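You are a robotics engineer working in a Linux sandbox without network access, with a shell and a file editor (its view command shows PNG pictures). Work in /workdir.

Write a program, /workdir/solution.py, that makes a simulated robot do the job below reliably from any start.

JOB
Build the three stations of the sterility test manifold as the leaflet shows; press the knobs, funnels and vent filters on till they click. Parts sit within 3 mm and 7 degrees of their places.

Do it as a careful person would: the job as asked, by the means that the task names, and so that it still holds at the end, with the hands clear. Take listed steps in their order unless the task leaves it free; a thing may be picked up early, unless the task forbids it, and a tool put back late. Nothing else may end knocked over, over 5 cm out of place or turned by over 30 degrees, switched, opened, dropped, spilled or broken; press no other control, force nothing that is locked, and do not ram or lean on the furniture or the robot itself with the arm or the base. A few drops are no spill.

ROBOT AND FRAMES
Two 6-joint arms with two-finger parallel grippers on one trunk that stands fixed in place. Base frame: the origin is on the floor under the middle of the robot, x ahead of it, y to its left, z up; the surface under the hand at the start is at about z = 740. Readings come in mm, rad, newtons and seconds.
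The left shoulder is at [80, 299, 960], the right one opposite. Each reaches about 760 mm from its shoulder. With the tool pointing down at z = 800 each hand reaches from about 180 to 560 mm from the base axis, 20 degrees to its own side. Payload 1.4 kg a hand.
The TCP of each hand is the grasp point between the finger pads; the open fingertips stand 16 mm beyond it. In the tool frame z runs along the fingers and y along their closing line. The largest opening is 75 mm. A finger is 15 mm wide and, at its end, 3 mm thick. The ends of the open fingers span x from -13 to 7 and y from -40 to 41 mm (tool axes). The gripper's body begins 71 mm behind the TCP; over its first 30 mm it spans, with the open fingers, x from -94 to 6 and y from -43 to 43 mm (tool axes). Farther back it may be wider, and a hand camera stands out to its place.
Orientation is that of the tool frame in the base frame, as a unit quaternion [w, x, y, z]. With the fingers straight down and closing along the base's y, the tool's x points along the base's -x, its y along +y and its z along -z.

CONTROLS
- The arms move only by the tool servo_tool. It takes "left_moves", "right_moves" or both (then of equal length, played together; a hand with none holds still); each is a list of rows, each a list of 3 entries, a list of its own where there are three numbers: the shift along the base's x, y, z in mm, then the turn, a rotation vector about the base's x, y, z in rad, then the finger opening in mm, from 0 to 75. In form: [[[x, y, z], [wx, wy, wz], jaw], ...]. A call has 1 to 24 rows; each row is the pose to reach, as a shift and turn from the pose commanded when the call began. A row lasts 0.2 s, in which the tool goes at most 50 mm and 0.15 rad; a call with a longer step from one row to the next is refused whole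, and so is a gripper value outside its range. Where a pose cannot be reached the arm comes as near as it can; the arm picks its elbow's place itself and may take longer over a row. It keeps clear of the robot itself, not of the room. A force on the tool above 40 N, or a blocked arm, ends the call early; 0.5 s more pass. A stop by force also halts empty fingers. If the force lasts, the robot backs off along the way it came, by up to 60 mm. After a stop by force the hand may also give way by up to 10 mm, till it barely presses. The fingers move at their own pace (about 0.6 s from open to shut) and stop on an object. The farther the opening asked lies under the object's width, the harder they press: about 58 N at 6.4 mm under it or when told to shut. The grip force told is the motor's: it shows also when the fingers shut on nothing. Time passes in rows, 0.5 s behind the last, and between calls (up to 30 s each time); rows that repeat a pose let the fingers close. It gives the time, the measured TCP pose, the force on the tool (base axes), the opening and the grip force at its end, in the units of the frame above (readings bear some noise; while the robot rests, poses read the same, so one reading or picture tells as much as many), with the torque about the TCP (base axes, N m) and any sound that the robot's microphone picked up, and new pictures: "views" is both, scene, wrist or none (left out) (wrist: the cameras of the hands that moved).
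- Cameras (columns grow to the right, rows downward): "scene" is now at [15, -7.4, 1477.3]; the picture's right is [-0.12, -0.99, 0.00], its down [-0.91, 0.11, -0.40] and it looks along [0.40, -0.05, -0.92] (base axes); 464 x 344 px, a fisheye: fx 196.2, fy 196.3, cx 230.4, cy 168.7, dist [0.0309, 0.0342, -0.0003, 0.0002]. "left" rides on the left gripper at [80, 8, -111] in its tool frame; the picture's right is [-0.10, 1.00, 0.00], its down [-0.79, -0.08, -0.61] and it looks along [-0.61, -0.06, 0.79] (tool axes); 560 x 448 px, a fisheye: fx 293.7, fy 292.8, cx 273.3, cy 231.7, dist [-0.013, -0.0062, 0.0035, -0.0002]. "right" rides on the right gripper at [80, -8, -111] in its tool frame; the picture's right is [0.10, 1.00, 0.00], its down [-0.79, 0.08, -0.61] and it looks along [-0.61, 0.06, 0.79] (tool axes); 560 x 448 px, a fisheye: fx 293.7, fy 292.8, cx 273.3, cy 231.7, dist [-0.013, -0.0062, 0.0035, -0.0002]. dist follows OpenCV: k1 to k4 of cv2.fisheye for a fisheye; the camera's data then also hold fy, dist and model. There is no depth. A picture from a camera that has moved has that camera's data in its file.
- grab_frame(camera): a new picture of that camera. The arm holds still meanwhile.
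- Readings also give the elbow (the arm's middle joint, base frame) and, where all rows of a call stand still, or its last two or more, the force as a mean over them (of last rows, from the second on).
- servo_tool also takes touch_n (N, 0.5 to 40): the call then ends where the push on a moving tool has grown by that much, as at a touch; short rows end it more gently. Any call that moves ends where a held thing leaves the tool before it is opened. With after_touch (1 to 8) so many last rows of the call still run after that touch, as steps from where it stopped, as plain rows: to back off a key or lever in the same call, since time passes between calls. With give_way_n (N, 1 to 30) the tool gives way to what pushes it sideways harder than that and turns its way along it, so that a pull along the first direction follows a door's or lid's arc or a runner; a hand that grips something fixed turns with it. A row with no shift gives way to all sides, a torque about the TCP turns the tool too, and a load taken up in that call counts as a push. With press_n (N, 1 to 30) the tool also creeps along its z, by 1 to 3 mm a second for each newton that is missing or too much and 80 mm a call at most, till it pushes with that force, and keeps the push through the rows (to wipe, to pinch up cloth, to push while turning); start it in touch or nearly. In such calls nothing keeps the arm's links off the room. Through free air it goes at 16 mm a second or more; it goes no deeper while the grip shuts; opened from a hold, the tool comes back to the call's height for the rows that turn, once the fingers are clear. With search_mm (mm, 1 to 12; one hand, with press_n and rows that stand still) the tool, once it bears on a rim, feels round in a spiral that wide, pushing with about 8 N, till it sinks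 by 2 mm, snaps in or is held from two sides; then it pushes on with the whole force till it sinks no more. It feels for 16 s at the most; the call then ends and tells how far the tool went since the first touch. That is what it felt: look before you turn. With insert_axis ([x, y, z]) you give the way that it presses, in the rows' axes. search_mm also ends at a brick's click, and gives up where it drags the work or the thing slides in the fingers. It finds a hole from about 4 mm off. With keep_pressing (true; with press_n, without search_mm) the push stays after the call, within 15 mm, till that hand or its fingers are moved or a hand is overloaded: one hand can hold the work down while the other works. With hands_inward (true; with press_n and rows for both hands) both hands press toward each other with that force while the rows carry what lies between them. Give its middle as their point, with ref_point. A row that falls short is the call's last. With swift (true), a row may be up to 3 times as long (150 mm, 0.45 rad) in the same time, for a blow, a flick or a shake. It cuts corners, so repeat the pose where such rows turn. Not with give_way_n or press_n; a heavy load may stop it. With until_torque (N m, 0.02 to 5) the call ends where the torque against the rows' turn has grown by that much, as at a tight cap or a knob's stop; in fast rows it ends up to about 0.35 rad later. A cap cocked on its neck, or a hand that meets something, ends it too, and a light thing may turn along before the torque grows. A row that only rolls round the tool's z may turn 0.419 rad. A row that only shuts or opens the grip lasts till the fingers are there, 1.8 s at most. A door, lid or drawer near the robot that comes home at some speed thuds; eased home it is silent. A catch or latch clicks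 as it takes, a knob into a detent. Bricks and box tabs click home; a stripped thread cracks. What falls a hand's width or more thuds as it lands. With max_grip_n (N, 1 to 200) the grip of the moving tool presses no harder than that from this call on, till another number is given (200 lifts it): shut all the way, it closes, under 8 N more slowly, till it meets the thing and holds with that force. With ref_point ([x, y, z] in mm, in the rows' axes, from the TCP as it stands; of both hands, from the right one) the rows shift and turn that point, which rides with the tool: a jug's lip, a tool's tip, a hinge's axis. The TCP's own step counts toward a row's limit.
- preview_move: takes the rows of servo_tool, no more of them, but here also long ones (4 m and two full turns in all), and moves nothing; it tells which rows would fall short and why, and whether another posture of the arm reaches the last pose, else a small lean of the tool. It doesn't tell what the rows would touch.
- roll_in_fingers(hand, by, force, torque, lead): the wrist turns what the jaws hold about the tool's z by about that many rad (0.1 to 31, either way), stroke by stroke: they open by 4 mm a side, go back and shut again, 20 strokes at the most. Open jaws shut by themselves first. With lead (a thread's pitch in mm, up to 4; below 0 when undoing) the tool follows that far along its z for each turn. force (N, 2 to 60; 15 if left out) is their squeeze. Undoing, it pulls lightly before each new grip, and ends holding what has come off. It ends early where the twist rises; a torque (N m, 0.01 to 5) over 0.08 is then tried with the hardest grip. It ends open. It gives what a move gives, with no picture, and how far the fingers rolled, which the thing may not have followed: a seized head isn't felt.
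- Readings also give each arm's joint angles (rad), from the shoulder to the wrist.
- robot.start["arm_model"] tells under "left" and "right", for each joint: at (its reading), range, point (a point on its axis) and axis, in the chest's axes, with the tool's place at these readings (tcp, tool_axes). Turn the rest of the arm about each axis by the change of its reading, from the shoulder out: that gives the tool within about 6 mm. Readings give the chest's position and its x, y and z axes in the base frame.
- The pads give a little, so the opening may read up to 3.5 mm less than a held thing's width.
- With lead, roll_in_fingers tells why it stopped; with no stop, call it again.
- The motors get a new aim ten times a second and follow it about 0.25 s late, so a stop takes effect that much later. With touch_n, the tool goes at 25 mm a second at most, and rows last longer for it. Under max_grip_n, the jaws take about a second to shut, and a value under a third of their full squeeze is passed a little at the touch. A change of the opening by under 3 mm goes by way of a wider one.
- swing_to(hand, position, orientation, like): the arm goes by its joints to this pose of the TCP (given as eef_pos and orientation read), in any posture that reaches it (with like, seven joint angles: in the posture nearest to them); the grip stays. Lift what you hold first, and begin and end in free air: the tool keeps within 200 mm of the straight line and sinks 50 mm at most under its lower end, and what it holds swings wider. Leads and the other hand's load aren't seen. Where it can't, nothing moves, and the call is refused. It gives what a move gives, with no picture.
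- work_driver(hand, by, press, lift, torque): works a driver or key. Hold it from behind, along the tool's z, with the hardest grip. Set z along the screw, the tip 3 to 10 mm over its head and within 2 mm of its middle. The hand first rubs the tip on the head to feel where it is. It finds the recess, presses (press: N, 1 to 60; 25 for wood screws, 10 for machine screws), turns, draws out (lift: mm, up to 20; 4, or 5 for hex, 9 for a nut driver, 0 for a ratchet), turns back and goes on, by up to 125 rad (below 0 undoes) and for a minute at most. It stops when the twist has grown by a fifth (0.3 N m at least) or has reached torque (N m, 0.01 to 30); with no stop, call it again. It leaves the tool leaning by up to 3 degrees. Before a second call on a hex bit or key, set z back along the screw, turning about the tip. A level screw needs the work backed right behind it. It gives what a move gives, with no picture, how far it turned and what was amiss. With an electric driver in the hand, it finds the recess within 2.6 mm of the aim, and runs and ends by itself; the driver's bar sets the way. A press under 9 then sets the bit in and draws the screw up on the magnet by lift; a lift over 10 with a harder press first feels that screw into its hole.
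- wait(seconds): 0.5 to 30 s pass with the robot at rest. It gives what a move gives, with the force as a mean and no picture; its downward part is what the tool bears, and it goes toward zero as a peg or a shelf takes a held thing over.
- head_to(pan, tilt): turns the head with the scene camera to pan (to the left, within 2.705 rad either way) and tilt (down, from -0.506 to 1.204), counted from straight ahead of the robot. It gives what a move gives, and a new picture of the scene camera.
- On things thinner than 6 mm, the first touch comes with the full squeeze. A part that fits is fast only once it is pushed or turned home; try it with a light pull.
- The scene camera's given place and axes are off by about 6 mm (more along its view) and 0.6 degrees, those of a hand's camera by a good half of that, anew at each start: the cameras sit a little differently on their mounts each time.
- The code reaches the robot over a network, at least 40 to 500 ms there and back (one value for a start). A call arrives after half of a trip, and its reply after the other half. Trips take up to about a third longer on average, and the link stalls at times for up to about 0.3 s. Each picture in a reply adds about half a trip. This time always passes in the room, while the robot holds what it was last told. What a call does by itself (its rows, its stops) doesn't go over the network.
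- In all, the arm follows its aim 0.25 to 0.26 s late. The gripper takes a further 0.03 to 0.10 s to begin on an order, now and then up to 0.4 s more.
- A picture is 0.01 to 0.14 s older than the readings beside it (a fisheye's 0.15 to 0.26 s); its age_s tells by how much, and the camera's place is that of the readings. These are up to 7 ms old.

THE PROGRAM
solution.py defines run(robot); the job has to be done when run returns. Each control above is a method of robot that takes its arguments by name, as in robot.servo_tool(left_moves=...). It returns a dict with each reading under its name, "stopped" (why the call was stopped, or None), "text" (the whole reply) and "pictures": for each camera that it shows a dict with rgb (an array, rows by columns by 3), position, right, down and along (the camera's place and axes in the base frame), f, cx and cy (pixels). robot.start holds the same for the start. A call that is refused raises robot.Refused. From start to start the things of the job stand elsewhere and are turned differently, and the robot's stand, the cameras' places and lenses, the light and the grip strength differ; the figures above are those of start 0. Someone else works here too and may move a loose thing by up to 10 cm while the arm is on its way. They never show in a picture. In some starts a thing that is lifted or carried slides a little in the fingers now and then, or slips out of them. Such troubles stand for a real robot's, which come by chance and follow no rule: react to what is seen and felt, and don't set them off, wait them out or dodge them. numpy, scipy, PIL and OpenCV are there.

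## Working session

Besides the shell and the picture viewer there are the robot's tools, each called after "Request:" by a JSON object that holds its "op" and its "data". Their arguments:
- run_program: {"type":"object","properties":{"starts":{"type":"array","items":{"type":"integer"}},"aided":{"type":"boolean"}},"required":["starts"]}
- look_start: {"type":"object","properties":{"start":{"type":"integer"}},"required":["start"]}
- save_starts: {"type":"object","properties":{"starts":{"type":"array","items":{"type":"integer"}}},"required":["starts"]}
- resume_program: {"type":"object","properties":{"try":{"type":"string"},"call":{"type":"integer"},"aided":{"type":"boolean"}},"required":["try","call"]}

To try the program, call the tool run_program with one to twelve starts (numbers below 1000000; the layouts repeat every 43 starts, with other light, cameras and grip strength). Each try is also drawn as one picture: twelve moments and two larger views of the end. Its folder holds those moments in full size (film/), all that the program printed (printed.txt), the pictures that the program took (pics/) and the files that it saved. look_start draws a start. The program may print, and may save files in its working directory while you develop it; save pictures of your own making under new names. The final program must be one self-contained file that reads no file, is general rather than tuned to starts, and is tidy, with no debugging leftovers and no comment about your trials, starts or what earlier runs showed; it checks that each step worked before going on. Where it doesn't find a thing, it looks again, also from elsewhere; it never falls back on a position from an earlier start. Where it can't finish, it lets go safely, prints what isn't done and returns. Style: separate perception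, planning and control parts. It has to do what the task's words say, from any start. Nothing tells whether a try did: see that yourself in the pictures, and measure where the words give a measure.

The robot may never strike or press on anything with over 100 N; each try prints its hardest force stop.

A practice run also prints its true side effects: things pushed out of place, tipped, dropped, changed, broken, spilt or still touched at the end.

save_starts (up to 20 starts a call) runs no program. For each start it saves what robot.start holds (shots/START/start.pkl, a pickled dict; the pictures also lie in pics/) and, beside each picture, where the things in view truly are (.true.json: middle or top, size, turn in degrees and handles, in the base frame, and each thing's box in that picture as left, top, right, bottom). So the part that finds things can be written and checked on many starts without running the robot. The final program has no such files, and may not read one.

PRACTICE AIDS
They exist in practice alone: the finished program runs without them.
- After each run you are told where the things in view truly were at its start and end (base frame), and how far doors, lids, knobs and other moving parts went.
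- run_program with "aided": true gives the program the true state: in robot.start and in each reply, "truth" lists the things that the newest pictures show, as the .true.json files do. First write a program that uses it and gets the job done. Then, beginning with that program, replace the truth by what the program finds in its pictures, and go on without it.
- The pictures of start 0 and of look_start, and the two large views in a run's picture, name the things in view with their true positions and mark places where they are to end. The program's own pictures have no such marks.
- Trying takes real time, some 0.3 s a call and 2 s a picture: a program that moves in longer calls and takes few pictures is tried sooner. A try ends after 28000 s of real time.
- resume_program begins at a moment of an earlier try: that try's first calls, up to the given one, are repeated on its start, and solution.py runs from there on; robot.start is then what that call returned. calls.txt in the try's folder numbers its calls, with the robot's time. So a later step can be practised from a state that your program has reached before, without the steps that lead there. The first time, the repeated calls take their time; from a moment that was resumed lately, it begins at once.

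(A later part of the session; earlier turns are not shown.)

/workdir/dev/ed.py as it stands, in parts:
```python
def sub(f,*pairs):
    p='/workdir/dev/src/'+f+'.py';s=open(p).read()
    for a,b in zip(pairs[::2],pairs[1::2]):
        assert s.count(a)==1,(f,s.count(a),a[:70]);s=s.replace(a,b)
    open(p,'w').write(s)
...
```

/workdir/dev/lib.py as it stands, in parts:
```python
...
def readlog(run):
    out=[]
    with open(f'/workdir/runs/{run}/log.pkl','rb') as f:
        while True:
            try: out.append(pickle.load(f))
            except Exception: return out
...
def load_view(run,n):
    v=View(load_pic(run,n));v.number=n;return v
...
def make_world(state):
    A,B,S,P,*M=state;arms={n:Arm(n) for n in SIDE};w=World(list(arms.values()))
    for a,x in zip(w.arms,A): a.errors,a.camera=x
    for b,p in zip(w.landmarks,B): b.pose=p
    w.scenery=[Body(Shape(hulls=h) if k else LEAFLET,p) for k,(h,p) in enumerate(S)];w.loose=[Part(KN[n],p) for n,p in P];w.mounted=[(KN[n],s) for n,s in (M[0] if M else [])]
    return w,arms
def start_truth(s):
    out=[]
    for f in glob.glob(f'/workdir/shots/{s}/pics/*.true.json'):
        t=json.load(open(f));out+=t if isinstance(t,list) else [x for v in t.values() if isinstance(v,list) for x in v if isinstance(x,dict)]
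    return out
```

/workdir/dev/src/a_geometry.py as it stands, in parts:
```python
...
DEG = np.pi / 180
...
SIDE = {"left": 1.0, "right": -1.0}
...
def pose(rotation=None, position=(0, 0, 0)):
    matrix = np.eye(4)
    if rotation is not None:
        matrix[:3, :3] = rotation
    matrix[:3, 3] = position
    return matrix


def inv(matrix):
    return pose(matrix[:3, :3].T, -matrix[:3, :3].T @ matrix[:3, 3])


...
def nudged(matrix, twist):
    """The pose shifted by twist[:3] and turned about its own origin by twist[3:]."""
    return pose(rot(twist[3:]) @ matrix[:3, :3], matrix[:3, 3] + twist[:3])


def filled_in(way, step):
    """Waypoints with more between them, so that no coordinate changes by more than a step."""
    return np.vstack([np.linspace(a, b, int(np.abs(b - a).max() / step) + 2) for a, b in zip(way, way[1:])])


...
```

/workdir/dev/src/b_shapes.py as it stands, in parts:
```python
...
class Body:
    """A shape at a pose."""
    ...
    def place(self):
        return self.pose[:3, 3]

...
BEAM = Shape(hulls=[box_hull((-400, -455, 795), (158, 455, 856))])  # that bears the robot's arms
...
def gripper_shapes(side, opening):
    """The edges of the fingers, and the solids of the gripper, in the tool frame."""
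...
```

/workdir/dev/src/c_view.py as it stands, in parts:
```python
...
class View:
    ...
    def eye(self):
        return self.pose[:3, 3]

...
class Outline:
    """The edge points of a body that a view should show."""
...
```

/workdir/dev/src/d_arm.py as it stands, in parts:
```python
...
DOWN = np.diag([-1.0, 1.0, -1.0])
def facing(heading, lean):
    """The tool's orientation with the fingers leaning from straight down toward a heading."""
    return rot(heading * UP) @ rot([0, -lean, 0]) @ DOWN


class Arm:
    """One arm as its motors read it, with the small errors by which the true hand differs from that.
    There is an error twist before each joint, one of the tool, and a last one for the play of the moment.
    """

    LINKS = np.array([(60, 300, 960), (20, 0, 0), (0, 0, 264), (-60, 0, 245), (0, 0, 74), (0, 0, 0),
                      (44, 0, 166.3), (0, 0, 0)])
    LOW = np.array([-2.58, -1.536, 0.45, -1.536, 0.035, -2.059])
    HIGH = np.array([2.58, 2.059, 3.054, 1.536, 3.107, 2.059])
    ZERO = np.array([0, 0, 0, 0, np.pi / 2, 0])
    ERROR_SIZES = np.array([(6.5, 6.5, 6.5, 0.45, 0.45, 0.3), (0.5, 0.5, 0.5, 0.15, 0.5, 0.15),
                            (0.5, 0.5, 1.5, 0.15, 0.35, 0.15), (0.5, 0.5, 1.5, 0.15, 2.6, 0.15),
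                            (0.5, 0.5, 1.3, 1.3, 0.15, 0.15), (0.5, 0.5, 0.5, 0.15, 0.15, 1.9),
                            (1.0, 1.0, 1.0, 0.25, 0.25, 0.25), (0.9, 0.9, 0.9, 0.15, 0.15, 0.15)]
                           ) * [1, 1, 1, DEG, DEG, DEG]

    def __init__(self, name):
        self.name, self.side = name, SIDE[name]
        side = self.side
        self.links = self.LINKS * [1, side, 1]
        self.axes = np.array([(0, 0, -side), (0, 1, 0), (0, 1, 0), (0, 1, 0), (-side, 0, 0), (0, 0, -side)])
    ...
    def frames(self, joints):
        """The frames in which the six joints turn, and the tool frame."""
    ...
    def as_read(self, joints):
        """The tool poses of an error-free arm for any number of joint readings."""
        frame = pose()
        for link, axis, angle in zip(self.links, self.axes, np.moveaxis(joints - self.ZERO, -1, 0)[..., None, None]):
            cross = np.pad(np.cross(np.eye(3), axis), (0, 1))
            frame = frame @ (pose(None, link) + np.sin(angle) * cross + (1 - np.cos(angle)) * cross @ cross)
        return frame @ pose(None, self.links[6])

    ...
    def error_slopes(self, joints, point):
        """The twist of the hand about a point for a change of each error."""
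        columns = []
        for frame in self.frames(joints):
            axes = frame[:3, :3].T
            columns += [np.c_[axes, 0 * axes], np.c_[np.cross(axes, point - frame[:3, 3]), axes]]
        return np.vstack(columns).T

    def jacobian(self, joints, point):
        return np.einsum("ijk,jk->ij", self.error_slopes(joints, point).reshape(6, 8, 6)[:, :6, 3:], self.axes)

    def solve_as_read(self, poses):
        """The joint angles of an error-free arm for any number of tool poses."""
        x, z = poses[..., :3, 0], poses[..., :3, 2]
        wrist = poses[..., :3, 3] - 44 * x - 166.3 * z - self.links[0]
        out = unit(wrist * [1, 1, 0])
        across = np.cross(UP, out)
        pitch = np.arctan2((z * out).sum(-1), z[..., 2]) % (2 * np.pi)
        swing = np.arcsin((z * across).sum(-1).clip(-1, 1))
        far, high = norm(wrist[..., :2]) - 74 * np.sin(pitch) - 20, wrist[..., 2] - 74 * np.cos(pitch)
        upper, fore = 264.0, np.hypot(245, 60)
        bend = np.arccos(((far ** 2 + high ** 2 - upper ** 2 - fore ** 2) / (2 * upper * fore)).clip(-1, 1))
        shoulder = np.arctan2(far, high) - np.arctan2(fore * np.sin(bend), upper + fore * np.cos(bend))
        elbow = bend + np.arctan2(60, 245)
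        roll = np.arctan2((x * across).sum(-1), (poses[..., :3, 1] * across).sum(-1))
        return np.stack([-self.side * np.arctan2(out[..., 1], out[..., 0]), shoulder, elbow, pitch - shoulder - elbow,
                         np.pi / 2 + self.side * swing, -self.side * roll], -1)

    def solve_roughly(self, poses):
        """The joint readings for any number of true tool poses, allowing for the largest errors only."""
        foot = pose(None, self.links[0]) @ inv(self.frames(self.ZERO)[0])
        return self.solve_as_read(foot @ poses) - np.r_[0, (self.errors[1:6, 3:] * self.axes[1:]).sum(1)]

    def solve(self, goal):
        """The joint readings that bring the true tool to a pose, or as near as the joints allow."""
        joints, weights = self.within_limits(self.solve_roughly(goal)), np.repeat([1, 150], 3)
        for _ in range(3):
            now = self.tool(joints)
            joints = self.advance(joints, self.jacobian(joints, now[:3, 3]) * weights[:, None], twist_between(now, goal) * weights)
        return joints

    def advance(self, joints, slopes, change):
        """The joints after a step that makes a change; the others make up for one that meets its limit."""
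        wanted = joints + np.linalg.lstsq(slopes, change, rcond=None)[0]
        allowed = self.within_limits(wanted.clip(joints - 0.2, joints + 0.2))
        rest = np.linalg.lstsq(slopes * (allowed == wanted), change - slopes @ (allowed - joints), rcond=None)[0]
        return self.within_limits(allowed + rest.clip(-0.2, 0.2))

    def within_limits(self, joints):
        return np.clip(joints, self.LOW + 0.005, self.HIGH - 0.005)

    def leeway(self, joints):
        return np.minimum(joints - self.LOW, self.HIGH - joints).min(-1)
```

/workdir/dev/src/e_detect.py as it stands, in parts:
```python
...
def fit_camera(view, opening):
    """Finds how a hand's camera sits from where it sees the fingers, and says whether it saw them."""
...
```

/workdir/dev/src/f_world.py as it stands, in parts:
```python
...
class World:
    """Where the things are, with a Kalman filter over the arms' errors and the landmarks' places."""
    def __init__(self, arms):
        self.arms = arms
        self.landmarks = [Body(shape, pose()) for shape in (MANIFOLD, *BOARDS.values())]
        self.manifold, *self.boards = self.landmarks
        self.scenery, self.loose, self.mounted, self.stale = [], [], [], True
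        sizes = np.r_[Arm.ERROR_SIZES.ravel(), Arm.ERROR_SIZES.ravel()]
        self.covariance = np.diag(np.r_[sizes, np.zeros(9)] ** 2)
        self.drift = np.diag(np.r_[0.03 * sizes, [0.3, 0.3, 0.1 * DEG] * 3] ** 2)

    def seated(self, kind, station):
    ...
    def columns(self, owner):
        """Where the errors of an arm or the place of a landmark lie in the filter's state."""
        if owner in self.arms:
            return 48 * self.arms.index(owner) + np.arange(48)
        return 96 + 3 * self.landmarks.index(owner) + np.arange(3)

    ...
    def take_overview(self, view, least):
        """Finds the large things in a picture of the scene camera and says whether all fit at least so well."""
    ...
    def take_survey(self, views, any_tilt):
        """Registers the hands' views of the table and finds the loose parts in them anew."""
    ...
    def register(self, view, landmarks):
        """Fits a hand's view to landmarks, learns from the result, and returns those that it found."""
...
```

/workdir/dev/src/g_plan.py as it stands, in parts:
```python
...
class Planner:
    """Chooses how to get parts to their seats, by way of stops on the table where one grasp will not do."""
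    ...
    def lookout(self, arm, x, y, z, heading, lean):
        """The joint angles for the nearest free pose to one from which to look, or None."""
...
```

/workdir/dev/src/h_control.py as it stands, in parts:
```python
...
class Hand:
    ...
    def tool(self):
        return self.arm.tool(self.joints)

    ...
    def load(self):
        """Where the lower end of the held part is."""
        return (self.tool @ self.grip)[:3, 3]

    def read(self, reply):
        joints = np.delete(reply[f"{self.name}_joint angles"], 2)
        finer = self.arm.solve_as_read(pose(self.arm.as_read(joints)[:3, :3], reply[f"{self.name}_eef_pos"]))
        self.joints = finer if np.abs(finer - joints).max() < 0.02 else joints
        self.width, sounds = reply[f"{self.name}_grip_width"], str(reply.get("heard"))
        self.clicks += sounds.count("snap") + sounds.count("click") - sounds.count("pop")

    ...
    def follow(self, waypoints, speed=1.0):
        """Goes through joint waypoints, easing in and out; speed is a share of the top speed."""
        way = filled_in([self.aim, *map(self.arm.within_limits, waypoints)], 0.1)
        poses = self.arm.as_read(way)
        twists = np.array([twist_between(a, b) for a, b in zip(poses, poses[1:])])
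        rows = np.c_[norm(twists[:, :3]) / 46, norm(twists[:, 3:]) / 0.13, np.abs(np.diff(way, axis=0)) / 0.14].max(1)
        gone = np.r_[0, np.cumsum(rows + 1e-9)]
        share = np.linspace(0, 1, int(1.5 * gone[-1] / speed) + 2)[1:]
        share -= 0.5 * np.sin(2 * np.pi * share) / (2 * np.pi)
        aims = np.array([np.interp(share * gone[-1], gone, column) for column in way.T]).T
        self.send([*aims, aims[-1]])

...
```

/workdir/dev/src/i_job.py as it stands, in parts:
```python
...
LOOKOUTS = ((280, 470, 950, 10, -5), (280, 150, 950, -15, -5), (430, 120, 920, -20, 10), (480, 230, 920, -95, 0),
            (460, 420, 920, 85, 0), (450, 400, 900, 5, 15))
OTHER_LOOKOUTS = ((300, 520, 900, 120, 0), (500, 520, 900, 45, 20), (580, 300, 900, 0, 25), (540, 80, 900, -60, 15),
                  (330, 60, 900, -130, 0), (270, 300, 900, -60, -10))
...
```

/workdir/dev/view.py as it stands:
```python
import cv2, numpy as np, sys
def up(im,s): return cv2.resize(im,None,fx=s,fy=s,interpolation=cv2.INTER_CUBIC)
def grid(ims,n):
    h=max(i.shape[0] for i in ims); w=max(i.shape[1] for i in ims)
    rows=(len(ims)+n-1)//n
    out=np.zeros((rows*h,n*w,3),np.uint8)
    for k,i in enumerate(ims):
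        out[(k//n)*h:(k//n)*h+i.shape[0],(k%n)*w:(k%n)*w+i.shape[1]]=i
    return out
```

```bash
cd /workdir/dev && cat src/e_detect.py; cat devkit.py; cat p1.py; cat smoke.py; cat lib.py | head -80
```

```text
# ======================================================================================
# Perception: finding things
# ======================================================================================

GLARE = 0.4  # share of its darkness that a glossy black face keeps when it is seen head-on


def sweep(view, body, about, reach, width):
    """Shifts a body on its level to where its outline best meets the picture's edges, and says how well."""
    outline = Outline(view, body)
    if len(outline) < 20:
        return 0.0
    every, steps = len(outline) // 90 + 1, np.arange(-reach, reach + 1, width, dtype=np.float32)
    shifts = np.stack(np.meshgrid(steps, steps), -1).reshape(-1, 1, 2)
    pixels = outline.pixels[::every].astype(np.float32) + shifts
    marks = view.ridge_values(pixels, outline.normals[::every], width).mean(1)
    body.pose = shifted(body.pose, view.on_level(view.project(about) + shifts[marks.argmax(), 0], about[2]) - about)
    return marks.max()


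def locate(view, shape, xs, ys, yaws):
    """The best fit of a large thing that stands on the table, searched from a coarse grid of poses."""
    bodies = [Body(shape, pose(rot(yaw * DEG * UP), (x, y, TABLE))) for x, y, yaw in itertools.product(xs, ys, yaws)]
    bodies.sort(key=lambda body: -sweep(view, body, body.place, 14, 1))
    fits = [Fit(body, spread((8, 8, 3), (0, 0, 3 * DEG)), [view], [body]).refine((1.2, 0.8)) for body in bodies[:30]]
    return max(fits, key=lambda fit: fit.score)


def find_cloths(view, beyond):
    """The green and teal heaps at the back of the table, each as a prism."""
    red, green, blue = view.hues()
    mask = cv2.morphologyEx(((green - red > 0.13) & (blue - green < 0.1)).astype(np.uint8), cv2.MORPH_OPEN, np.ones((5, 5)))
    cloths = []
    for contour in cv2.findContours(mask, cv2.RETR_EXTERNAL, cv2.CHAIN_APPROX_SIMPLE)[0]:
        rim = view.on_level(cv2.approxPolyDP(cv2.convexHull(contour), 1, True)[:, 0], TABLE + 15)
        middle = rim.mean(0)
        if cv2.contourArea(contour) > 250 and beyond < middle[0] < beyond + 450:
            normals = unit(np.cross(np.roll(rim, 1, 0) - rim, UP))
            faces = np.c_[normals, (normals * (rim - middle)).sum(1)]
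            cloths.append(Body(Shape(hulls=[[*faces * np.sign(faces[:, 3:]), (0, 0, 1, 115)]]), pose(None, middle)))
    return cloths


def tints(view):
    """For each kind, a map that is over 1 where a pixel has a colour that the kind may have."""
    if view.tints is None:
        red, green, blue = view.hues()
        view.tints = {BASE: (blue - green) / 0.27, MEMBRANE: np.minimum((green - red) / 0.12, (green - blue) / 0.1),
                      VENT: (red - blue) / 0.28 * (red > green), FUNNEL: green + 2.2,
                      KNOB: green / -0.4 * (np.abs(blue - red) < 0.3),
                      LID: np.float32(2) * ((np.abs(blue - red) < 0.2) & (green - red < 0.12) & (green > -0.8))}
    return view.tints


def coloured(view, part, radius=0.9, rise=0.0, least=1.0):
    """The share of a circle round a part's axis that has the part's colour; sizes count in the part's radius."""
    a, kind = np.arange(0, 6.28, 0.2), part.kind
    circle = apply(part.pose, kind.radius * np.c_[radius * np.cos(a), radius * np.sin(a), rise + 0 * a] + kind.middle * UP)
    columns, rows = np.round(view.project(circle[view.sees(circle)])).astype(int).T
    if kind is KNOB and abs(part.axis @ unit(view.eye - part.centre)) > 0.8:
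        least *= GLARE
    return (tints(view)[kind][rows, columns] > least).mean() if len(rows) else 0.0


def likeness(view, part):
    """How well the colours suit a part, from 0 to 1. Membranes and vent filters are pale on top only."""
    suits = min(1, coloured(view, part) / part.kind.share)
    toward = part.axis @ unit(view.eye - part.centre)
    if part.kind in (MEMBRANE, VENT) and abs(toward) > 0.35:
        suits *= 1 - 0.35 * abs(coloured(view, part, 0.52, 0.33 * np.sign(toward), 2.0) - (toward < 0))
    return suits


def resting(kind, axis, spot):
    """A part with its axis along a direction that rests on a level surface with its centre over a spot."""
    _, _, z0, z1, outer, _ = kind.shape.tubes.T
    lowest = (np.minimum(z0 * axis[2], z1 * axis[2]) - outer * norm(axis[:2])).min()
    return Part(kind, pose(turn_onto(UP, axis), spot - kind.middle * axis * [1, 1, 0] - lowest * UP))


def directions(tilts, step=30):
    """Unit vectors all round at each tilt from upright; the angles are in degrees."""
    return [rot(heading * UP) @ rot([0, tilt * DEG, 0]) @ UP for tilt in tilts
            for heading in np.linspace(0, 2 * np.pi, int(360 / step * np.sin(tilt * DEG) + 1.01), endpoint=False)]


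def suspects(view, kind, tilts, world):
    """Rough poses at which one picture may show a part of a kind, each with a mark."""
    tile, found, things = 28, [], world.things()
    pixels = np.array(list(itertools.product(*(range(tile // 2, size, tile) for size in view.rgb.shape[1::-1]))))
    points = view.on_level(pixels, TABLE + kind.middle)
    share = cv2.blur((tints(view)[kind] > 1).astype(np.float32), (tile + 8,) * 2)[pixels[:, 1], pixels[:, 0]]
    points = points[(share > 0.03) & (norm(points - view.eye) < 450) & world.on_table(points)
                    & view.sees(points, world.scenery, -15)]
    spots = [world.floor(point) for point in points]
    spots += [seat.place + height * UP for seat in world.free_seats(kind) for height in (0, kind.depth)]
    for spot in spots:
        parts = [resting(kind, axis, spot) for axis in directions(tilts)]
        marks = [sweep(view, part, part.centre, tile // 2 + 2, 2) for part in parts]
        found += [(marks[k], parts[k]) for k in {0, *np.argsort(marks)[-2:]}
                  if marks[k] > 0.12 and coloured(view, parts[k]) > kind.share and stands_free(parts[k], things)]
    return found


def stands_free(part, things):
    return all(thing.distance(part.centre) > 0.15 * part.kind.radius for thing in things)


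def examine(part, views, things):
    """Fits a part to the views that show it and returns how well it fits and how much speaks for it."""
    things = [thing for thing in things if thing.distance(part.centre) < 150]
    near = [view for view in views if len(Outline(view, part, things)) > 30]
    near = sorted(near, key=lambda view: norm(view.eye - part.centre))[:5]
    Fit(part, wobble((5, 5, 4), 10 * DEG, part), near, [part], things).refine((3.0, 2.0, 1.2))
    scores, weights = [], []
    for view in near:
        twin = Part(part.kind, part.pose)
        fit = Fit(twin, wobble(1.2, 1 * DEG, twin), [view], [twin], things).refine((1.2, 0.8))
        scores.append(fit.score * likeness(view, twin))
        weights.append(fit.count * min(1, 250 / norm(view.eye - part.centre)) ** 2)
    score = np.dot(scores, weights) / (sum(weights) + 1e-9)
    return score, (score - 0.25) * np.sqrt(sum(weights)) * (1.1 if part.tilt < 60 * DEG else 1)


def find_parts(views, kind, tilts, world, hints=()):
    """The parts of a kind that the views show besides the known things, the surest first."""
    rough, things, found = list(hints), world.things(), []
    marked = [each for view in views for each in suspects(view, kind, tilts, world)]
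    for _, part in sorted(marked, key=lambda each: -each[0]):
        alike = [other for other in rough if norm(other.centre - part.centre) < 0.5 * kind.radius + 5]
        if len(alike) < 5 and len(rough) < 40 and all(angle_between(other.axis, part.axis) > 0.5 for other in alike):
            rough.append(part)
    judged = [(*examine(part, views, things), part) for part in rough]
    for score, evidence, part in sorted(judged, key=lambda each: -each[1]):
        part.score, part.evidence = score, evidence  #D
        likely = score > 0.4 if part in hints else score > (0.4 if len(views) > 1 else 0.48) and evidence > 2
        if likely and stands_free(part, things) and all(norm(part.centre - other.centre) > 1.5 * kind.radius for other in found):
            found.append(part)
    DEV["judged"] = judged  #D
    note("found", kind.name, [f"{p.centre.round()} t{p.tilt / DEG:.0f} s{p.score:.2f} e{p.evidence:.1f}" for p in found[:4]])  #D
    return found


def refit(view, part, things, shift, tilt):
    """Fits a part that may have shifted and tilted by so much to a close view."""
    fit = Fit(part, wobble(shift, tilt, part), [view], [part], things).search()
    note(f"  refit {part.kind.name} pic {view.number} score {fit.score:.2f} like {likeness(view, part):.2f} n {fit.count} tilt {part.tilt / DEG:.1f}", part.place, tw(twist_between(fit.prior, part.pose)))  #D
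    return fit


def fit_camera(view, opening):
    """Finds how a hand's camera sits from where it sees the fingers, and says whether it saw them."""
    arm, screens = view.arm, view.screens
    view.pose, view.screens = arm.camera, []
    fit = Fit(view, spread(3, 0.3 * DEG), [view], [Body(gripper_shapes(arm.side, opening)[0], pose())]).search()
    note("fingers", arm.name, round(fit.score, 2), tw(twist_between(fit.prior, view.pose)))  #D
    if fit.score > 0.55:
        arm.camera = view.pose
    view.pose, view.screens = arm.tool(view.joints) @ arm.camera, screens
    return fit.score > 0.55


def fit_held(view, kind, grip, slip, things):
    """Fits a held part that may have slid between the pads by so much."""
    tool = view.pose @ inv(view.arm.camera)
    part, lever = Part(kind, tool @ grip), np.eye(6)
    lever[:3, 3:] = np.cross(np.eye(3), -kind.hold * part.axis).T
    axes = lever @ np.kron(np.eye(2), tool[:3, :3])
    covariance = axes @ spread((slip, 0.4, slip), np.array([0.5 + slip / 4, 2.5 * slip, 0.7]) * DEG) @ axes.T
    fit = Fit(part, covariance, [view], [part], things).search()
    note(f"  held pic {view.number} score {fit.score:.2f} n {fit.count} in tool", tw(np.kron(np.eye(2), tool[:3, :3]).T @ twist_between(fit.prior, part.pose)))  #D
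    return fit
# dev helpers, exec'd into the solution's namespace
import os, sys, time, pickle, json
cv2.setNumThreads(1)
np.set_printoptions(precision=2,suppress=True,linewidth=220)
DEV=dict(t=0,calls=0,t0=time.time(),f=None,truth=[],log=None)
DEV_COUNT=1
def tw(t): return np.asarray(t)*[1,1,1,57.3,57.3,57.3]
def note(*a):
    if DEV['f']: print(f"[{DEV['calls']} {DEV['t']:.0f}s]",*a,file=DEV['f'],flush=True)
    elif DEV.get('talk'): print(*a)
def dump(*r):
    if DEV['log']: pickle.dump(r,DEV['log']);DEV['log'].flush()
View.number=-1;View.width=75
class Spy:
    def __init__(s,robot):
        s.r=robot;s.start=robot.start;s.Refused=robot.Refused
        DEV['f']=open('dbg.txt','w');DEV['log']=open('log.pkl','wb');s.take(robot.start)
    def take(s,d):
        for t in d.get('truth',[]):
            DEV['truth']=[o for o in DEV['truth'] if o['name']!=t['name'] or norm(np.subtract(o['centre'],t['centre']))>15]+[t]
    def __getattr__(s,n):
        def call(**kw):
            d=getattr(s.r,n)(**kw);DEV['calls']+=1;DEV['t']=d.get('t',DEV['t']);s.take(d)
            dump('call',DEV['calls'],n,kw,{k:v for k,v in d.items() if k!='pictures'},time.time()-DEV['t0'],time.process_time())
            extra={k:v for k,v in d.items() if k not in s.start and 'mean' not in k and 'joints allow' not in k and k!='stops so far'}
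            if extra and n!='grab_frame': note('   EXTRA',extra)
            return d
        return call
def shape_name(sh): return next((k.name for k in KINDS if k.shape is sh),'manifold' if sh is MANIFOLD else next((n+' board' for n,b in BOARDS.items() if b is sh),'?'))
_search=Fit.search
def _logged(self,*a,**k):
    r=_search(self,*a,**k);v=self.views[0]
    dump('fit',dict(pic=v.number,hand=v.arm and v.arm.name,cam=v.pose,mount=v.arm and v.arm.camera,width=v.width,who=sys._getframe(1).f_code.co_name,score=self.score,count=self.count,prior=self.prior,cov=self.prior_covariance,joints=v.joints,
        bodies=[(shape_name(b.shape),b.pose) for b in self.bodies],others=[(shape_name(b.shape),b.pose) for b in self.others if b not in self.bodies],screens=[(shape_name(b.shape),b.pose) for b in v.screens]))
    return r
Fit.search=_logged
def truth_part(t):
    k=[k for k in KINDS if k.name==t['name']][0]
    return Part(k,pose(None,[*t['centre'][:2],t['centre'][2]-k.shape.tubes[:,3].max()/2]))

DEV['limit']=1700
def dev_go_on(): return DEV['t']<DEV['limit']
def keep_view(view,hand): view.number=DEV['calls'];view.width=hand.width;dump('view',view.number,hand.name,hand.joints,hand.width)
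def world_state(w): return ([(a.errors.copy(),a.camera) for a in w.arms],[b.pose for b in w.landmarks],[(b.shape.hulls,b.pose) for b in w.scenery],[(p.kind.name,p.pose) for p in w.loose],[(k.name,s) for k,s in w.mounted])
def keep_world(w): dump('world',DEV['calls'],world_state(w))
def polar(hand,v):
    r=unit((hand.tool[:3,3]-hand.arm.links[0])*[1,1,0]);return np.array([v@r,v@np.cross(hand.arm.side*UP,r),v[2]])
def force_of(self):
    torques=(self.aim-self.joints)*self.STIFFNESS;weights=1/(self.FRICTION*self.STIFFNESS+150)
    slopes=self.arm.jacobian(self.joints,apply(self.tool,(0,0,15)))[:3].T
    return np.linalg.lstsq(slopes*weights[:,None],torques*weights,rcond=None)[0].round(1)
_step=Job.step
def _kept(self): keep_world(self.world);return _step(self)
Job.step=_kept
exec(open('lib.py').read())
_n=note
def note(*a):
    if 'no clear' in str(a[0]): print('[NOPATH %.0f]'%a[1],end='')
def simulate(w):
    P=Planner(w);J={a:a.solve_as_read(pose(facing(a.side*50*DEG,0),(270,a.side*540,980))) for a in w.arms}
    for n in range(30):
        kind=w.next_kind()
        if not kind: break
        parts=[p for p in w.loose if p.kind is kind];c=P.picking(parts,w.arms) if parts else Choice()
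        if c.cost==np.inf:
            print(f'\n  STUCK {kind.name}',[(p.centre.round(),round(p.tilt/DEG)) for p in parts]);
            if parts: w.loose.remove(parts[0])
            w.mounted.append((kind,w.free_seats(kind)[0].station));continue
        a=c.arm;j=a.solve(backed_off(c.tool,APPROACH));find_path(a,J[a],j,hand_balls(opening_for(kind)),P.obstacles())
        grip=inv(c.tool)@c.part.pose;w.loose.remove(c.part);d=P.delivery(a,kind,grip,True)
        if d.cost==np.inf: print('NOPLACE');break
        J[a]=a.solve(shifted(d.tool,(40+kind.depth)*UP));find_path(a,a.solve(shifted(c.tool,35*UP)),J[a],np.vstack([hand_balls(2*kind.radius),load_balls(kind,grip)]),P.obstacles())
        sl=lambda t:round(angle_between(-t[:3,2],UP)/DEG)
        print(f"{kind.name.split()[-1 if kind is not VENT else 0][:2]}{a.name[0].upper()}{c.cost:.0f}"+(f"(t{c.part.tilt/DEG:.0f} s{sl(c.tool)}>{sl(d.tool)})" if c.cost>4 else '')+('' if d.part.station is not None else f'STOP{d.part.centre[:2].round()}t{d.part.tilt/DEG:.0f}'),end=' ')
        if d.part.station is None: w.loose.append(d.part)
        else: w.mounted.append((kind,d.part.station))
if __name__=='__main__':
  for s in sys.argv[1:]:
    t0=time.time();print('start',s,end=': ');simulate(make_world(pickle.load(open(f'/tmp/world{s}.pkl','rb')))[0]);print(round(time.time()-t0),'s')
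# static name check + replay of a logged run
import ast,sys,builtins,pickle,glob,os,json,cv2,numpy as np,runpy,time
src=open('/workdir/solution.py').read();T=ast.parse(src)
stored=set(dir(builtins));attrs=set()
for n in ast.walk(T):
    if isinstance(n,ast.Name) and not isinstance(n.ctx,ast.Load): stored.add(n.id)
    if isinstance(n,(ast.FunctionDef,ast.ClassDef)): stored.add(n.name)
    if isinstance(n,ast.arg): stored.add(n.arg)
    if isinstance(n,ast.alias): stored.add(n.asname or n.name)
    if isinstance(n,ast.Attribute) and not isinstance(n.ctx,ast.Load): attrs.add(n.attr)
used={n.id for n in ast.walk(T) if isinstance(n,ast.Name) and isinstance(n.ctx,ast.Load)};ua={n.attr for n in ast.walk(T) if isinstance(n,ast.Attribute) and isinstance(n.ctx,ast.Load)}
print('undefined',used-stored);print('unused',(stored|attrs)-used-ua-set(dir(builtins)))
print('odd attrs',ua-attrs-stored-set(sum([dir(o) for o in (np,np.ndarray,cv2,np.linalg,np.random,np.random.Generator,list,dict,str,set)],[])))
run=sys.argv[1] if len(sys.argv)>1 else '014_start16';N=int(sys.argv[2]) if len(sys.argv)>2 else 70
L=[]
with open(f'/workdir/runs/{run}/log.pkl','rb') as f:
    while len(L)<N:
        r=pickle.load(f)
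        if r[0]=='call': L.append(r)
pics=iter(sorted([f for f in glob.glob(f'/workdir/runs/{run}/pics/*.png') if '/000_' not in f],key=lambda f:int(os.path.basename(f).split('_')[0])))
L=[(r[2],r[4],next(pics) if r[2] in ('grab_frame','head_to') else None) for r in L]
class R:
    class Refused(Exception): pass
    start=pickle.load(open(f'/workdir/shots/{run.split("start")[1]}/start.pkl','rb'));k=0;last=None
    def __getattr__(s,n):
        def call(**kw):
            if s.k>=len(L)-15: print('replayed',s.k);sys.exit()
            if n in('grab_frame','head_to'):
                while not L[s.k][2]: s.k+=1
                f=L[s.k][2];P=json.load(open(f[:-4]+'.json'));P['rgb']=cv2.imread(f)[:,:,::-1];s.k+=1
                return dict(L[s.k-1][1],pictures={kw.get('camera','scene'):P})
            if not L[s.k][2]: s.last=L[s.k][1];s.k+=1
            return s.last
        return call
os.makedirs('/tmp/smoke',exist_ok=True);os.chdir('/tmp/smoke');runpy.run_path('/workdir/solution.py')['run'](R())
import glob,os
os.environ['OPENBLAS_NUM_THREADS']='1'
for _f in sorted(glob.glob('/workdir/dev/src/*.py')):
    exec(compile(open(_f).read(),_f,'exec'))
exec(open('/workdir/dev/devkit.py').read())
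from view import up, grid
np.set_printoptions(precision=2,suppress=True,linewidth=220)
def snaps(run):
    L=pickle.load(open(f'/workdir/runs/{run}/log.pkl','rb'))
    return [dict(d,cam=list(d['pictures'])[0],P=list(d['pictures'].values())[0]) for k,d in L if k=='snap']
def draw(view,bodies,s=2,flip=True,crop=None,others=None,size=None,gamma=1):
    im=up((255*(view.rgb[:,:,::-1]/255.)**gamma).astype(np.uint8),s);allp=[]
    for b in bodies:
        o=Outline(view,b,bodies if others is None else others)
        if not len(o): continue
        o.find_edges(3);m,w=o.misses(0.8);allp.append(o.pixels)
        for p,k in zip(o.pixels,w):
            cv2.circle(im,tuple(np.round(((p+.5)*s-.5)*16).astype(int)),12 if s<5 else 20,(0,255,0) if k>.5 else (0,0,255),-1,cv2.LINE_AA,4)
    if crop is not None and allp:
        p=np.vstack(allp) if crop=='all' else allp[0];c=(p.max(0)+p.min(0))/2*s;r=int(((p.max(0)-p.min(0)).max()/2+8)*s)
        im=cv2.getRectSubPix(im,(2*r,2*r),tuple(map(float,c)))
    if size: im=cv2.resize(im,(size,size*im.shape[0]//im.shape[1]),interpolation=cv2.INTER_AREA)
    return im[::-1,::-1].copy() if flip else im
def label(im,t): return cv2.putText(im,str(t),(4,16),0,.5,(0,255,255),1,cv2.LINE_AA)
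def readlog(run):
    out=[]
    with open(f'/workdir/runs/{run}/log.pkl','rb') as f:
        while True:
            try: out.append(pickle.load(f))
            except Exception: return out
_PICS={}
def picmap(run):
    if run not in _PICS:
        fs=sorted([f for f in glob.glob(f'/workdir/runs/{run}/pics/*.png') if '/000_' not in f],key=lambda f:int(os.path.basename(f).split('_')[0]))
        _PICS[run]=dict(zip([r[1] for r in readlog(run) if r[0]=='call' and r[2] in ('grab_frame','head_to')],fs))
    return _PICS[run]
def load_pic(run,n):
    f=picmap(run)[n];P=json.load(open(f[:-4]+'.json'));P['rgb']=cv2.imread(f)[:,:,::-1];return P
def load_view(run,n):
    v=View(load_pic(run,n));v.number=n;return v
SHAPES={**{k.name:k.shape for k in KINDS},'manifold':MANIFOLD,**{n+' board':b for n,b in BOARDS.items()}}
def restore(run,r):
    v=load_view(run,r['pic']);v.pose=r['cam']
    v.screens=[Body(SHAPES[n] if n!='?' else gripper_shapes(SIDE[r['hand']],r['width'])[1],p) for n,p in r['screens']]
    return v,[Body(SHAPES[n],p) for n,p in r['bodies'] if n!='?'],[Body(SHAPES[n],p) for n,p in r['others'] if n!='?']
SV=[1,4,6,8,12,15,16,17,18,20,23,27]
def all_truth(run):
    T=[]
    for r in readlog(run):
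        if r[0]=='call':
            for t in r[4].get('truth',[]): T=[o for o in T if o['name']!=t['name'] or norm(np.subtract(o['centre'],t['centre']))>15]+[t]
    return T
KN={k.name:k for k in KINDS}
def make_world(state):
    A,B,S,P,*M=state;arms={n:Arm(n) for n in SIDE};w=World(list(arms.values()))
    for a,x in zip(w.arms,A): a.errors,a.camera=x
    for b,p in zip(w.landmarks,B): b.pose=p
    w.scenery=[Body(Shape(hulls=h) if k else LEAFLET,p) for k,(h,p) in enumerate(S)];w.loose=[Part(KN[n],p) for n,p in P];w.mounted=[(KN[n],s) for n,s in (M[0] if M else [])]
    return w,arms
def start_truth(s):
    out=[]
    for f in glob.glob(f'/workdir/shots/{s}/pics/*.true.json'):
        t=json.load(open(f));out+=t if isinstance(t,list) else [x for v in t.values() if isinstance(v,list) for x in v if isinstance(x,dict)]
    return out
```

```bash
cd /workdir/dev && cat m2.py; cat ed.py; cat build.py; cat w.sh; ls ../runs | tail -30; ls /tmp/world*.pkl
```

```text
exec(open('lib.py').read())
X=[];Y=[];Z=[]
for run in sorted(glob.glob('/workdir/runs/01[469]*')+glob.glob('/workdir/runs/02*')):
    run=os.path.basename(run);s=run.split('start')[1];m=[t for t in start_truth(s) if 'manifold' in t['name']]
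    W=[r[2] for r in readlog(run) if r[0]=='world']
    if not m: continue
    w,arms=make_world(W[1]);off=np.r_[m[0]['centre'][:2]-w.manifold.place[:2],0];S=pickle.load(open(f'/workdir/shots/{s}/start.pkl','rb'))
    for h,A in arms.items():
        o=(A.errors[:6,3:]*A.axes).sum(1);X.append(np.r_[o[3:],1]);Y.append((A.errors[0,:3]+off)*[1,A.side,1])
        Z.append([(A.tool(j)[:3,3]+off-A.as_read(j)[:3,3])*[1,A.side,1] for j in (np.delete(S[h+'_joint angles'],2),*[A.solve_as_read(pose(facing(0,0),(x,y*A.side,z))) for x,y,z in((400,300,800),(400,200,800),(400,100,800),(300,300,950))])])
X=np.array(X);Y=np.array(Y);c=np.linalg.lstsq(X,Y,rcond=None)[0];print(len(X),c.round(1),(Y-X@c).std(0),np.abs(Y-X@c).max(0),Y.std(0));print(np.mean(Z,0),np.std(Z,0),np.abs(Z).max(0))
def sub(f,*pairs):
    p='/workdir/dev/src/'+f+'.py';s=open(p).read()
    for a,b in zip(pairs[::2],pairs[1::2]):
        assert s.count(a)==1,(f,s.count(a),a[:70]);s=s.replace(a,b)
    open(p,'w').write(s)
def between(f,a,b,new):
    p='/workdir/dev/src/'+f+'.py';s=open(p).read();assert s.count(a)==1,(f,a);i=s.index(a);j=s.index(b,i) if b else len(s)
    open(p,'w').write(s[:i]+new+s[j:])
import glob,sys,re
parts=[open(f).read().rstrip('\n') for f in sorted(glob.glob('/workdir/dev/src/*.py'))]
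s='\n\n\n'.join(parts)+'\n'
if 'final' in sys.argv: s=''.join(l for l in s.splitlines(True) if not l.rstrip().endswith('#D'))
else: s=s.replace('import itertools','import os; os.environ["OPENBLAS_NUM_THREADS"]="1"; import itertools',1)+'\n\n'+open('/workdir/dev/devkit.py').read()+''.join(a+'\n' for a in sys.argv[1:])
compile(s,'s','exec');open('/workdir/solution.py','w').write(s);print(len(s.splitlines()),'lines')
# w.sh run a b [pattern-to-drop]
awk -F'[][ ]' -v a=$2 -v b=$3 '$2>=a && $2<=b' /workdir/runs/$1/dbg.txt | grep -v "${4:-zzzz}" | sed 's/  */ /g' | cut -c1-${W:-135}
015_start21
015_start22
015_start3
015_start6
015_start7
015_start8
016_start1
016_start15
016_start21
016_start22
016_start3
016_start6
016_start7
016_start8
017_start3
018_start3
019_start15
019_start18
019_start20
019_start23
019_start3
019_start6
020_start10
020_start11
020_start13
020_start14
020_start19
020_start2
020_start5
020_start9
/tmp/world1.pkl
/tmp/world12.pkl
/tmp/world15.pkl
/tmp/world16.pkl
/tmp/world17.pkl
/tmp/world18.pkl
/tmp/world20.pkl
/tmp/world21.pkl
/tmp/world22.pkl
/tmp/world23.pkl
/tmp/world27.pkl
/tmp/world3.pkl
/tmp/world4.pkl
/tmp/world6.pkl
/tmp/world7.pkl
/tmp/world8.pkl
```

```bash
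cd /workdir/dev && cp -r src /tmp/src_020 && cat > rs.py <<'EOF'
# replay the first survey of logged runs with the current source
exec(open('lib.py').read())
def replay(run,parts=False):
    s=run.split('start')[1];L=readlog(run);arms={n:Arm(n) for n in SIDE};w=World(list(arms.values()));views=[];cal=set()
    for r in L:
        if r[0]=='call' and r[2]=='head_to': w.take_overview(load_view(run,r[1]),0.3)
        if r[0]=='view':
            v=load_view(run,r[1]);a=arms[r[2]];v.arm,v.joints,v.pose=a,r[3],a.tool(r[3])@a.camera
            v.screens=[Body(BEAM,inv(v.pose)),Body(gripper_shapes(a.side,r[4])[1],inv(a.camera))];views.append(v)
            if a not in cal and fit_camera(v,r[4]): cal.add(a)
        if r[0]=='world' and views: break
    n=0
    if parts: w.take_survey(views,False)
    else:
        for view in 2*sorted(views,key=lambda view:-len(Outline(view,w.manifold))): n+=len(w.register(view,w.landmarks))
    m=[t for t in start_truth(s) if 'manifold' in t['name']]
    print(run,'matches',n,'off',w.manifold.place[:2]-m[0]['centre'][:2] if m else None,[((a.errors[:6,3:]*a.axes).sum(1)[3:]/DEG).round(1) for a in w.arms],len(w.loose),flush=True)
    return w
if __name__=='__main__':
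    for run in sys.argv[1:]: replay(run)
EOF
(time python3 rs.py 019_start15 019_start18 019_start20 019_start23 019_start3 019_start6 020_start10) > /tmp/o1 2>&1 &
python3 rs.py 020_start11 020_start13 020_start14 020_start19 020_start2 020_start5 020_start9 > /tmp/o2 2>&1; wait; cat /tmp/o1 /tmp/o2
```

```text
019_start15 matches 34 off [-6.43  1.71] [array([-1.5,  0.6,  1.2]), array([ 0.7, -1.8, -1.9])] 0
019_start18 matches 36 off [ 5.28 -6.66] [array([-3.4, -1.8,  1.6]), array([-1.8,  0.3, -3.8])] 0
019_start20 matches 32 off [5.58 3.42] [array([ 1.8, -0.9, -2.5]), array([-2.4, -1. , -3.7])] 0
019_start23 matches 36 off [ 3.27 -3.63] [array([ 0.2,  0.6, -0.1]), array([-2. ,  0.3,  0.7])] 0
019_start3 matches 40 off [ 8.78 -0.65] [array([-1.1, -1.6, -1.6]), array([-1. ,  1.4, -0.7])] 0
019_start6 matches 40 off [-4.54  0.2 ] [array([ 1.8, -3.1,  1.7]), array([ 1.7, -0.6,  0.1])] 0
020_start10 matches 40 off [-1.95  1.64] [array([ 0.8, -0.7,  6.4]), array([-1.5,  0.8,  3.4])] 0

real	0m59.039s
user	0m53.376s
sys	0m1.090s
020_start11 matches 36 off [3.45 5.85] [array([ 2.5, -0.6,  1.2]), array([-1. , -1.3, -2.4])] 0
020_start13 matches 40 off [-9.74  3.64] [array([ 1.7,  0.4, -2.4]), array([ 9.4, -2.3, -1.4])] 0
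020_start14 matches 36 off [1.72 2.6 ] [array([ 2.5, -0.8,  0.6]), array([ 0.2, -1. , -1. ])] 0
020_start19 matches 36 off [-5.27  2.37] [array([ 3.3,  1.7, -2.2]), array([-1.6,  0.4, -0.8])] 0
020_start2 matches 36 off [0.52 1.13] [array([-3.8, -1.7, -1.9]), array([-2.3, -1.4,  0.1])] 0
020_start5 matches 38 off [ 1.34 -0.41] [array([-5. , -0.2, -0.1]), array([-2. ,  1.9,  4.3])] 0
020_start9 matches 36 off [-1.06  7.51] [array([ 1. ,  1.3, -0.6]), array([-1.3, -1.5,  0.5])] 0
```

```bash
cd /workdir/dev && cat > /tmp/x.py <<'EOF'
from ed import *
sub('d_arm',
'''    ERROR_SIZES = np.array([(6.5, 6.5, 6.5, 0.45, 0.45, 0.3), (0.5, 0.5, 0.5, 0.15, 0.5, 0.15),
                            (0.5, 0.5, 1.5, 0.15, 0.35, 0.15), (0.5, 0.5, 1.5, 0.15, 2.6, 0.15),
                            (0.5, 0.5, 1.3, 1.3, 0.15, 0.15), (0.5, 0.5, 0.5, 0.15, 0.15, 1.9),''',
'''    ERROR_SIZES = np.array([(2.5, 2.5, 3.5, 0.45, 0.45, 0.3), (0.5, 0.5, 0.5, 0.15, 0.5, 0.15),
                            (0.5, 0.5, 1.5, 0.15, 0.35, 0.15), (0.5, 0.5, 1.5, 0.15, 3.0, 0.15),
                            (0.5, 0.5, 1.3, 1.5, 0.15, 0.15), (0.5, 0.5, 0.5, 0.15, 0.15, 2.3),''',
'''    def jacobian(self, joints, point):''',
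'''    def error_covariance(self):
        """The errors largely cancel at the grasp point in the middle of the workspace, where the arm is calibrated."""
        middle = pose(DOWN, (350, 300 * self.side, 850))
        mixing = np.eye(self.errors.size)
        mixing[:3, 3:-6] = -self.error_slopes(self.solve_as_read(middle), middle[:3, 3])[:3, 3:-6]
        return mixing * self.ERROR_SIZES.ravel() ** 2 @ mixing.T

    def main_errors(self):
        """How the whole arm is displaced, and by how much each joint reads short."""
        foot = nudged(pose(None, self.links[0]), self.errors[0]) @ pose(None, -self.links[0])
        return foot, np.r_[0, (self.errors[1:6, 3:] * self.axes[1:]).sum(1)]

    def jacobian(self, joints, point):''',
'''        """The joint angles of an error-free arm for any number of tool poses."""''',
'''        """The joint angles of an error-free arm for any number of tool poses; it points at those beyond its reach."""''',
'''(2 * upper * fore)).clip(-1, 1))''','''(2 * upper * fore)).clip(-1, 0.98))''',
'''        """The joint readings for any number of true tool poses, allowing for the largest errors only."""
        foot = pose(None, self.links[0]) @ inv(self.frames(self.ZERO)[0])
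        return self.solve_as_read(foot @ poses) - np.r_[0, (self.errors[1:6, 3:] * self.axes[1:]).sum(1)]
''','''        """The joint readings for any number of true tool poses, allowing for the main errors only."""
        foot, offsets = self.main_errors()
        return self.solve_as_read(inv(foot) @ poses) - offsets

    def true_angles(self, joints):
        foot, offsets = self.main_errors()
        return self.solve_as_read(foot @ self.as_read(joints + offsets))
''',
'''        allowed = self.within_limits(wanted.clip(joints - 0.2, joints + 0.2))
        rest = np.linalg.lstsq(slopes * (allowed == wanted), change - slopes @ (allowed - joints), rcond=None)[0]
        return self.within_limits(allowed + rest.clip(-0.2, 0.2))

    def within_limits(self, joints):
        return np.clip(joints, self.LOW + 0.005, self.HIGH - 0.005)

    def leeway(self, joints):
        return np.minimum(joints - self.LOW, self.HIGH - joints).min(-1)''',
'''        allowed = self.clipped(wanted.clip(joints - 0.2, joints + 0.2))
        rest = np.linalg.lstsq(slopes * (allowed == wanted), change - slopes @ (allowed - joints), rcond=None)[0]
        return self.clipped(allowed + rest.clip(-0.2, 0.2))

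    def clipped(self, angles):
        return np.clip(angles, self.LOW + 0.005, self.HIGH - 0.005)

    def within_limits(self, joints):
        """The nearest readings at which neither they nor the true angles pass a limit."""
        return self.clipped(self.solve_roughly(self.as_read(self.clipped(self.true_angles(joints)))))

    def leeway(self, joints):
        angles = np.array([joints, self.true_angles(joints)])
        return np.minimum(angles - self.LOW, self.HIGH - angles).min((0, -1))''',
'self.within_limits(self.solve_roughly(goal)), np.repeat','self.clipped(self.solve_roughly(goal)), np.repeat')
sub('f_world',
'''        sizes = np.r_[Arm.ERROR_SIZES.ravel(), Arm.ERROR_SIZES.ravel()]
        self.covariance = np.diag(np.r_[sizes, np.zeros(9)] ** 2)
        self.drift = np.diag(np.r_[0.03 * sizes, [0.3, 0.3, 0.1 * DEG] * 3] ** 2)
''','''        wander = np.r_[[0.2] * 3, 0.027 * Arm.ERROR_SIZES.ravel()[3:]]
        self.drift = np.diag(np.r_[wander, wander, [0.3, 0.3, 0.1 * DEG] * 3] ** 2)
        self.covariance = np.zeros_like(self.drift)
        for arm in arms:
            self.covariance[np.ix_(self.columns(arm), self.columns(arm))] = arm.error_covariance()
''')
sub('h_control',
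'way = filled_in([self.aim, *map(self.arm.within_limits, waypoints)], 0.1)',
'way = np.vstack([self.aim, self.arm.within_limits(filled_in([self.aim, *waypoints], 0.1)[1:])])')
EOF
python3 - < /tmp/x.py
(time python3 rs.py 019_start15 019_start18 019_start20 019_start23 019_start3 019_start6 020_start10) > /tmp/o1 2>&1 &
python3 rs.py 020_start11 020_start13 020_start14 020_start19 020_start2 020_start5 020_start9 > /tmp/o2 2>&1; wait; cat /tmp/o1 /tmp/o2
```

```text
019_start15 matches 34 off [-3.13 -0.68] [array([-1.4,  0.6,  1.2]), array([ 0.8, -1.8, -2. ])] 0
019_start18 matches 36 off [-0.79 -1.92] [array([-3.4, -1.8,  1.6]), array([-1.8,  0.3, -3.8])] 0
019_start20 matches 34 off [ 1.04 -0.16] [array([ 1.9, -1.2, -2.6]), array([-2.5, -1. , -3.7])] 0
019_start23 matches 36 off [ 0.06 -0.77] [array([ 0.2,  0.6, -0.1]), array([-2. ,  0.4,  0.7])] 0
019_start3 matches 40 off [1.17 0.19] [array([-1.2, -1.6, -1.7]), array([-1.1,  1.4, -0.7])] 0
019_start6 matches 40 off [-0.47 -0.41] [array([ 1.8, -3.2,  1.7]), array([ 1.8, -0.6,  0.1])] 0
020_start10 matches 40 off [-1.59  0.64] [array([ 0.8, -0.7,  6.4]), array([-1.4,  0.8,  3.4])] 0

real	0m54.677s
user	0m52.292s
sys	0m1.106s
020_start11 matches 36 off [1.99 2.09] [array([ 2.5, -0.6,  1.2]), array([-1. , -1.3, -2.4])] 0
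020_start13 matches 40 off [0.52 0.9 ] [array([ 1.8,  0.4, -2.4]), array([ 9.7, -2.3, -1.4])] 0
020_start14 matches 36 off [0.74 0.53] [array([ 2.6, -0.8,  0.6]), array([ 0.2, -1.1, -1. ])] 0
020_start19 matches 36 off [-0.9   0.59] [array([ 3.5,  1.7, -2.2]), array([-1.7,  0.5, -0.7])] 0
020_start2 matches 36 off [-2.78  0.08] [array([-3.8, -1.7, -2. ]), array([-2.3, -1.4,  0.1])] 0
020_start5 matches 38 off [-1.82 -0.91] [array([-5. , -0.2, -0.1]), array([-1.9,  1.9,  4.3])] 0
020_start9 matches 36 off [-1.15  1.09] [array([ 1.1,  1.3, -0.6]), array([-1.3, -1.6,  0.6])] 0
```

```bash
cd /workdir/dev && grep -n "SETBACK" ../runs/020_start13/dbg.txt | cut -c1-150; python3 - <<'EOF'
exec(open('lib.py').read())
w,arms=make_world(pickle.load(open('/tmp/world3.pkl','rb')))
a=Arm('left');print('park',a.solve_as_read(pose(facing(50*DEG,0),(270,540,980))))
P=Planner(w)
for l in LOOKOUTS+OTHER_LOOKOUTS:
    j=P.lookout(a,*l);b=Arm('left');out=[]
    for e in (0.17,-0.17):
        b.errors[3,4]=e;b.errors[0,0]=234*e;out.append(b.true_angles(j))
    print(l,j,*out)
EOF
```

```text
431:[421 648s] SETBACK the left arm stopped: out of reach
444:[441 696s] SETBACK the right arm stopped: stopped in row 13 (right hand): the force on the tool passed its limit at 40 N (the readings are from af
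447:[444 708s] SETBACK the right arm stopped: out of reach
450:[446 714s] SETBACK the right arm stopped: out of reach
453:[448 719s] SETBACK the right arm stopped: out of reach
456:[450 724s] SETBACK the right arm stopped: out of reach
459:[452 730s] SETBACK the right arm stopped: out of reach
462:[454 735s] SETBACK the right arm stopped: out of reach
465:[456 740s] SETBACK the right arm stopped: out of reach
468:[458 746s] SETBACK the right arm stopped: out of reach
471:[460 751s] SETBACK the right arm stopped: out of reach
474:[462 756s] SETBACK the right arm stopped: out of reach
477:[464 762s] SETBACK the right arm stopped: out of reach
480:[466 767s] SETBACK the right arm stopped: out of reach
483:[468 772s] SETBACK the right arm stopped: out of reach
park [-0.85  0.35  1.41  1.38  1.57  0.02]
(280, 470, 950, 10, -5) [-0.58  0.25  1.68  1.29  1.6  -0.4 ] [-0.51  0.39  1.5   1.51  1.59 -0.34] [-0.65  0.13  1.82  1.09  1.6  -0.47]
(280, 150, 950, -15, -5) [0.54 0.22 1.72 1.29 1.55 0.28] [0.48 0.35 1.54 1.5  1.56 0.22] [0.61 0.1  1.86 1.09 1.55 0.34]
(430, 120, 920, -20, 10) [0.45 0.57 1.32 1.08 1.59 0.1 ] [0.41 0.74 1.04 1.36 1.59 0.06] [0.49 0.42 1.53 0.84 1.6  0.14]
(480, 230, 920, -95, 0) [ 0.27  0.65  1.2   1.29  1.57 -1.39] [ 0.24  0.85  0.85  1.61  1.57 -1.41] [ 0.29  0.49  1.46  1.03  1.58 -1.37]
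(460, 420, 920, 85, 0) [-0.39  0.67  1.17  1.3   1.57  1.1 ] [-0.35  0.87  0.81  1.62  1.57  1.13] [-0.42  0.51  1.42  1.04  1.56  1.06]
(450, 400, 900, 5, 15) [-0.25  0.46  1.57  0.86  1.53 -0.16] [-0.23  0.61  1.33  1.11  1.53 -0.14] [-0.28  0.31  1.77  0.63  1.52 -0.18]
(300, 520, 900, 120, 0) [-0.87  0.29  1.81  1.04  1.57  1.22] [-0.78  0.39  1.67  1.24  1.56  1.31] [-0.96  0.21  1.92  0.85  1.56  1.13]
(500, 520, 900, 45, 20) [-0.45  0.76  1.1   0.96  1.68  0.31] [-0.42  0.98  0.69  1.31  1.69  0.35] [-0.49  0.6   1.36  0.68  1.66  0.28]
(580, 300, 900, 0, 25) [0.   0.78 1.07 0.85 1.57 0.  ] [-0.    1.06  0.56  1.25  1.57 -0.  ] [-0.    0.6   1.37  0.56  1.57 -0.  ]
(540, 80, 900, -60, 15) [ 0.45  0.94  0.75  1.23  1.43 -0.58] [ 0.42  1.12  0.44  1.54  1.42 -0.61] [ 0.49  0.73  1.13  0.89  1.44 -0.54]
(330, 60, 900, -130, 0) [ 0.85  0.39  1.67  1.08  1.57 -1.42] [ 0.77  0.5   1.52  1.29  1.58 -1.5 ] [ 0.93  0.3   1.8   0.87  1.59 -1.34]
(270, 300, 900, -60, -10) [ 0.25  0.03  2.16  1.07  1.7  -0.79] [ 0.21  0.17  2.    1.25  1.71 -0.82] [ 0.29 -0.11  2.3   0.91  1.7  -0.75]
```

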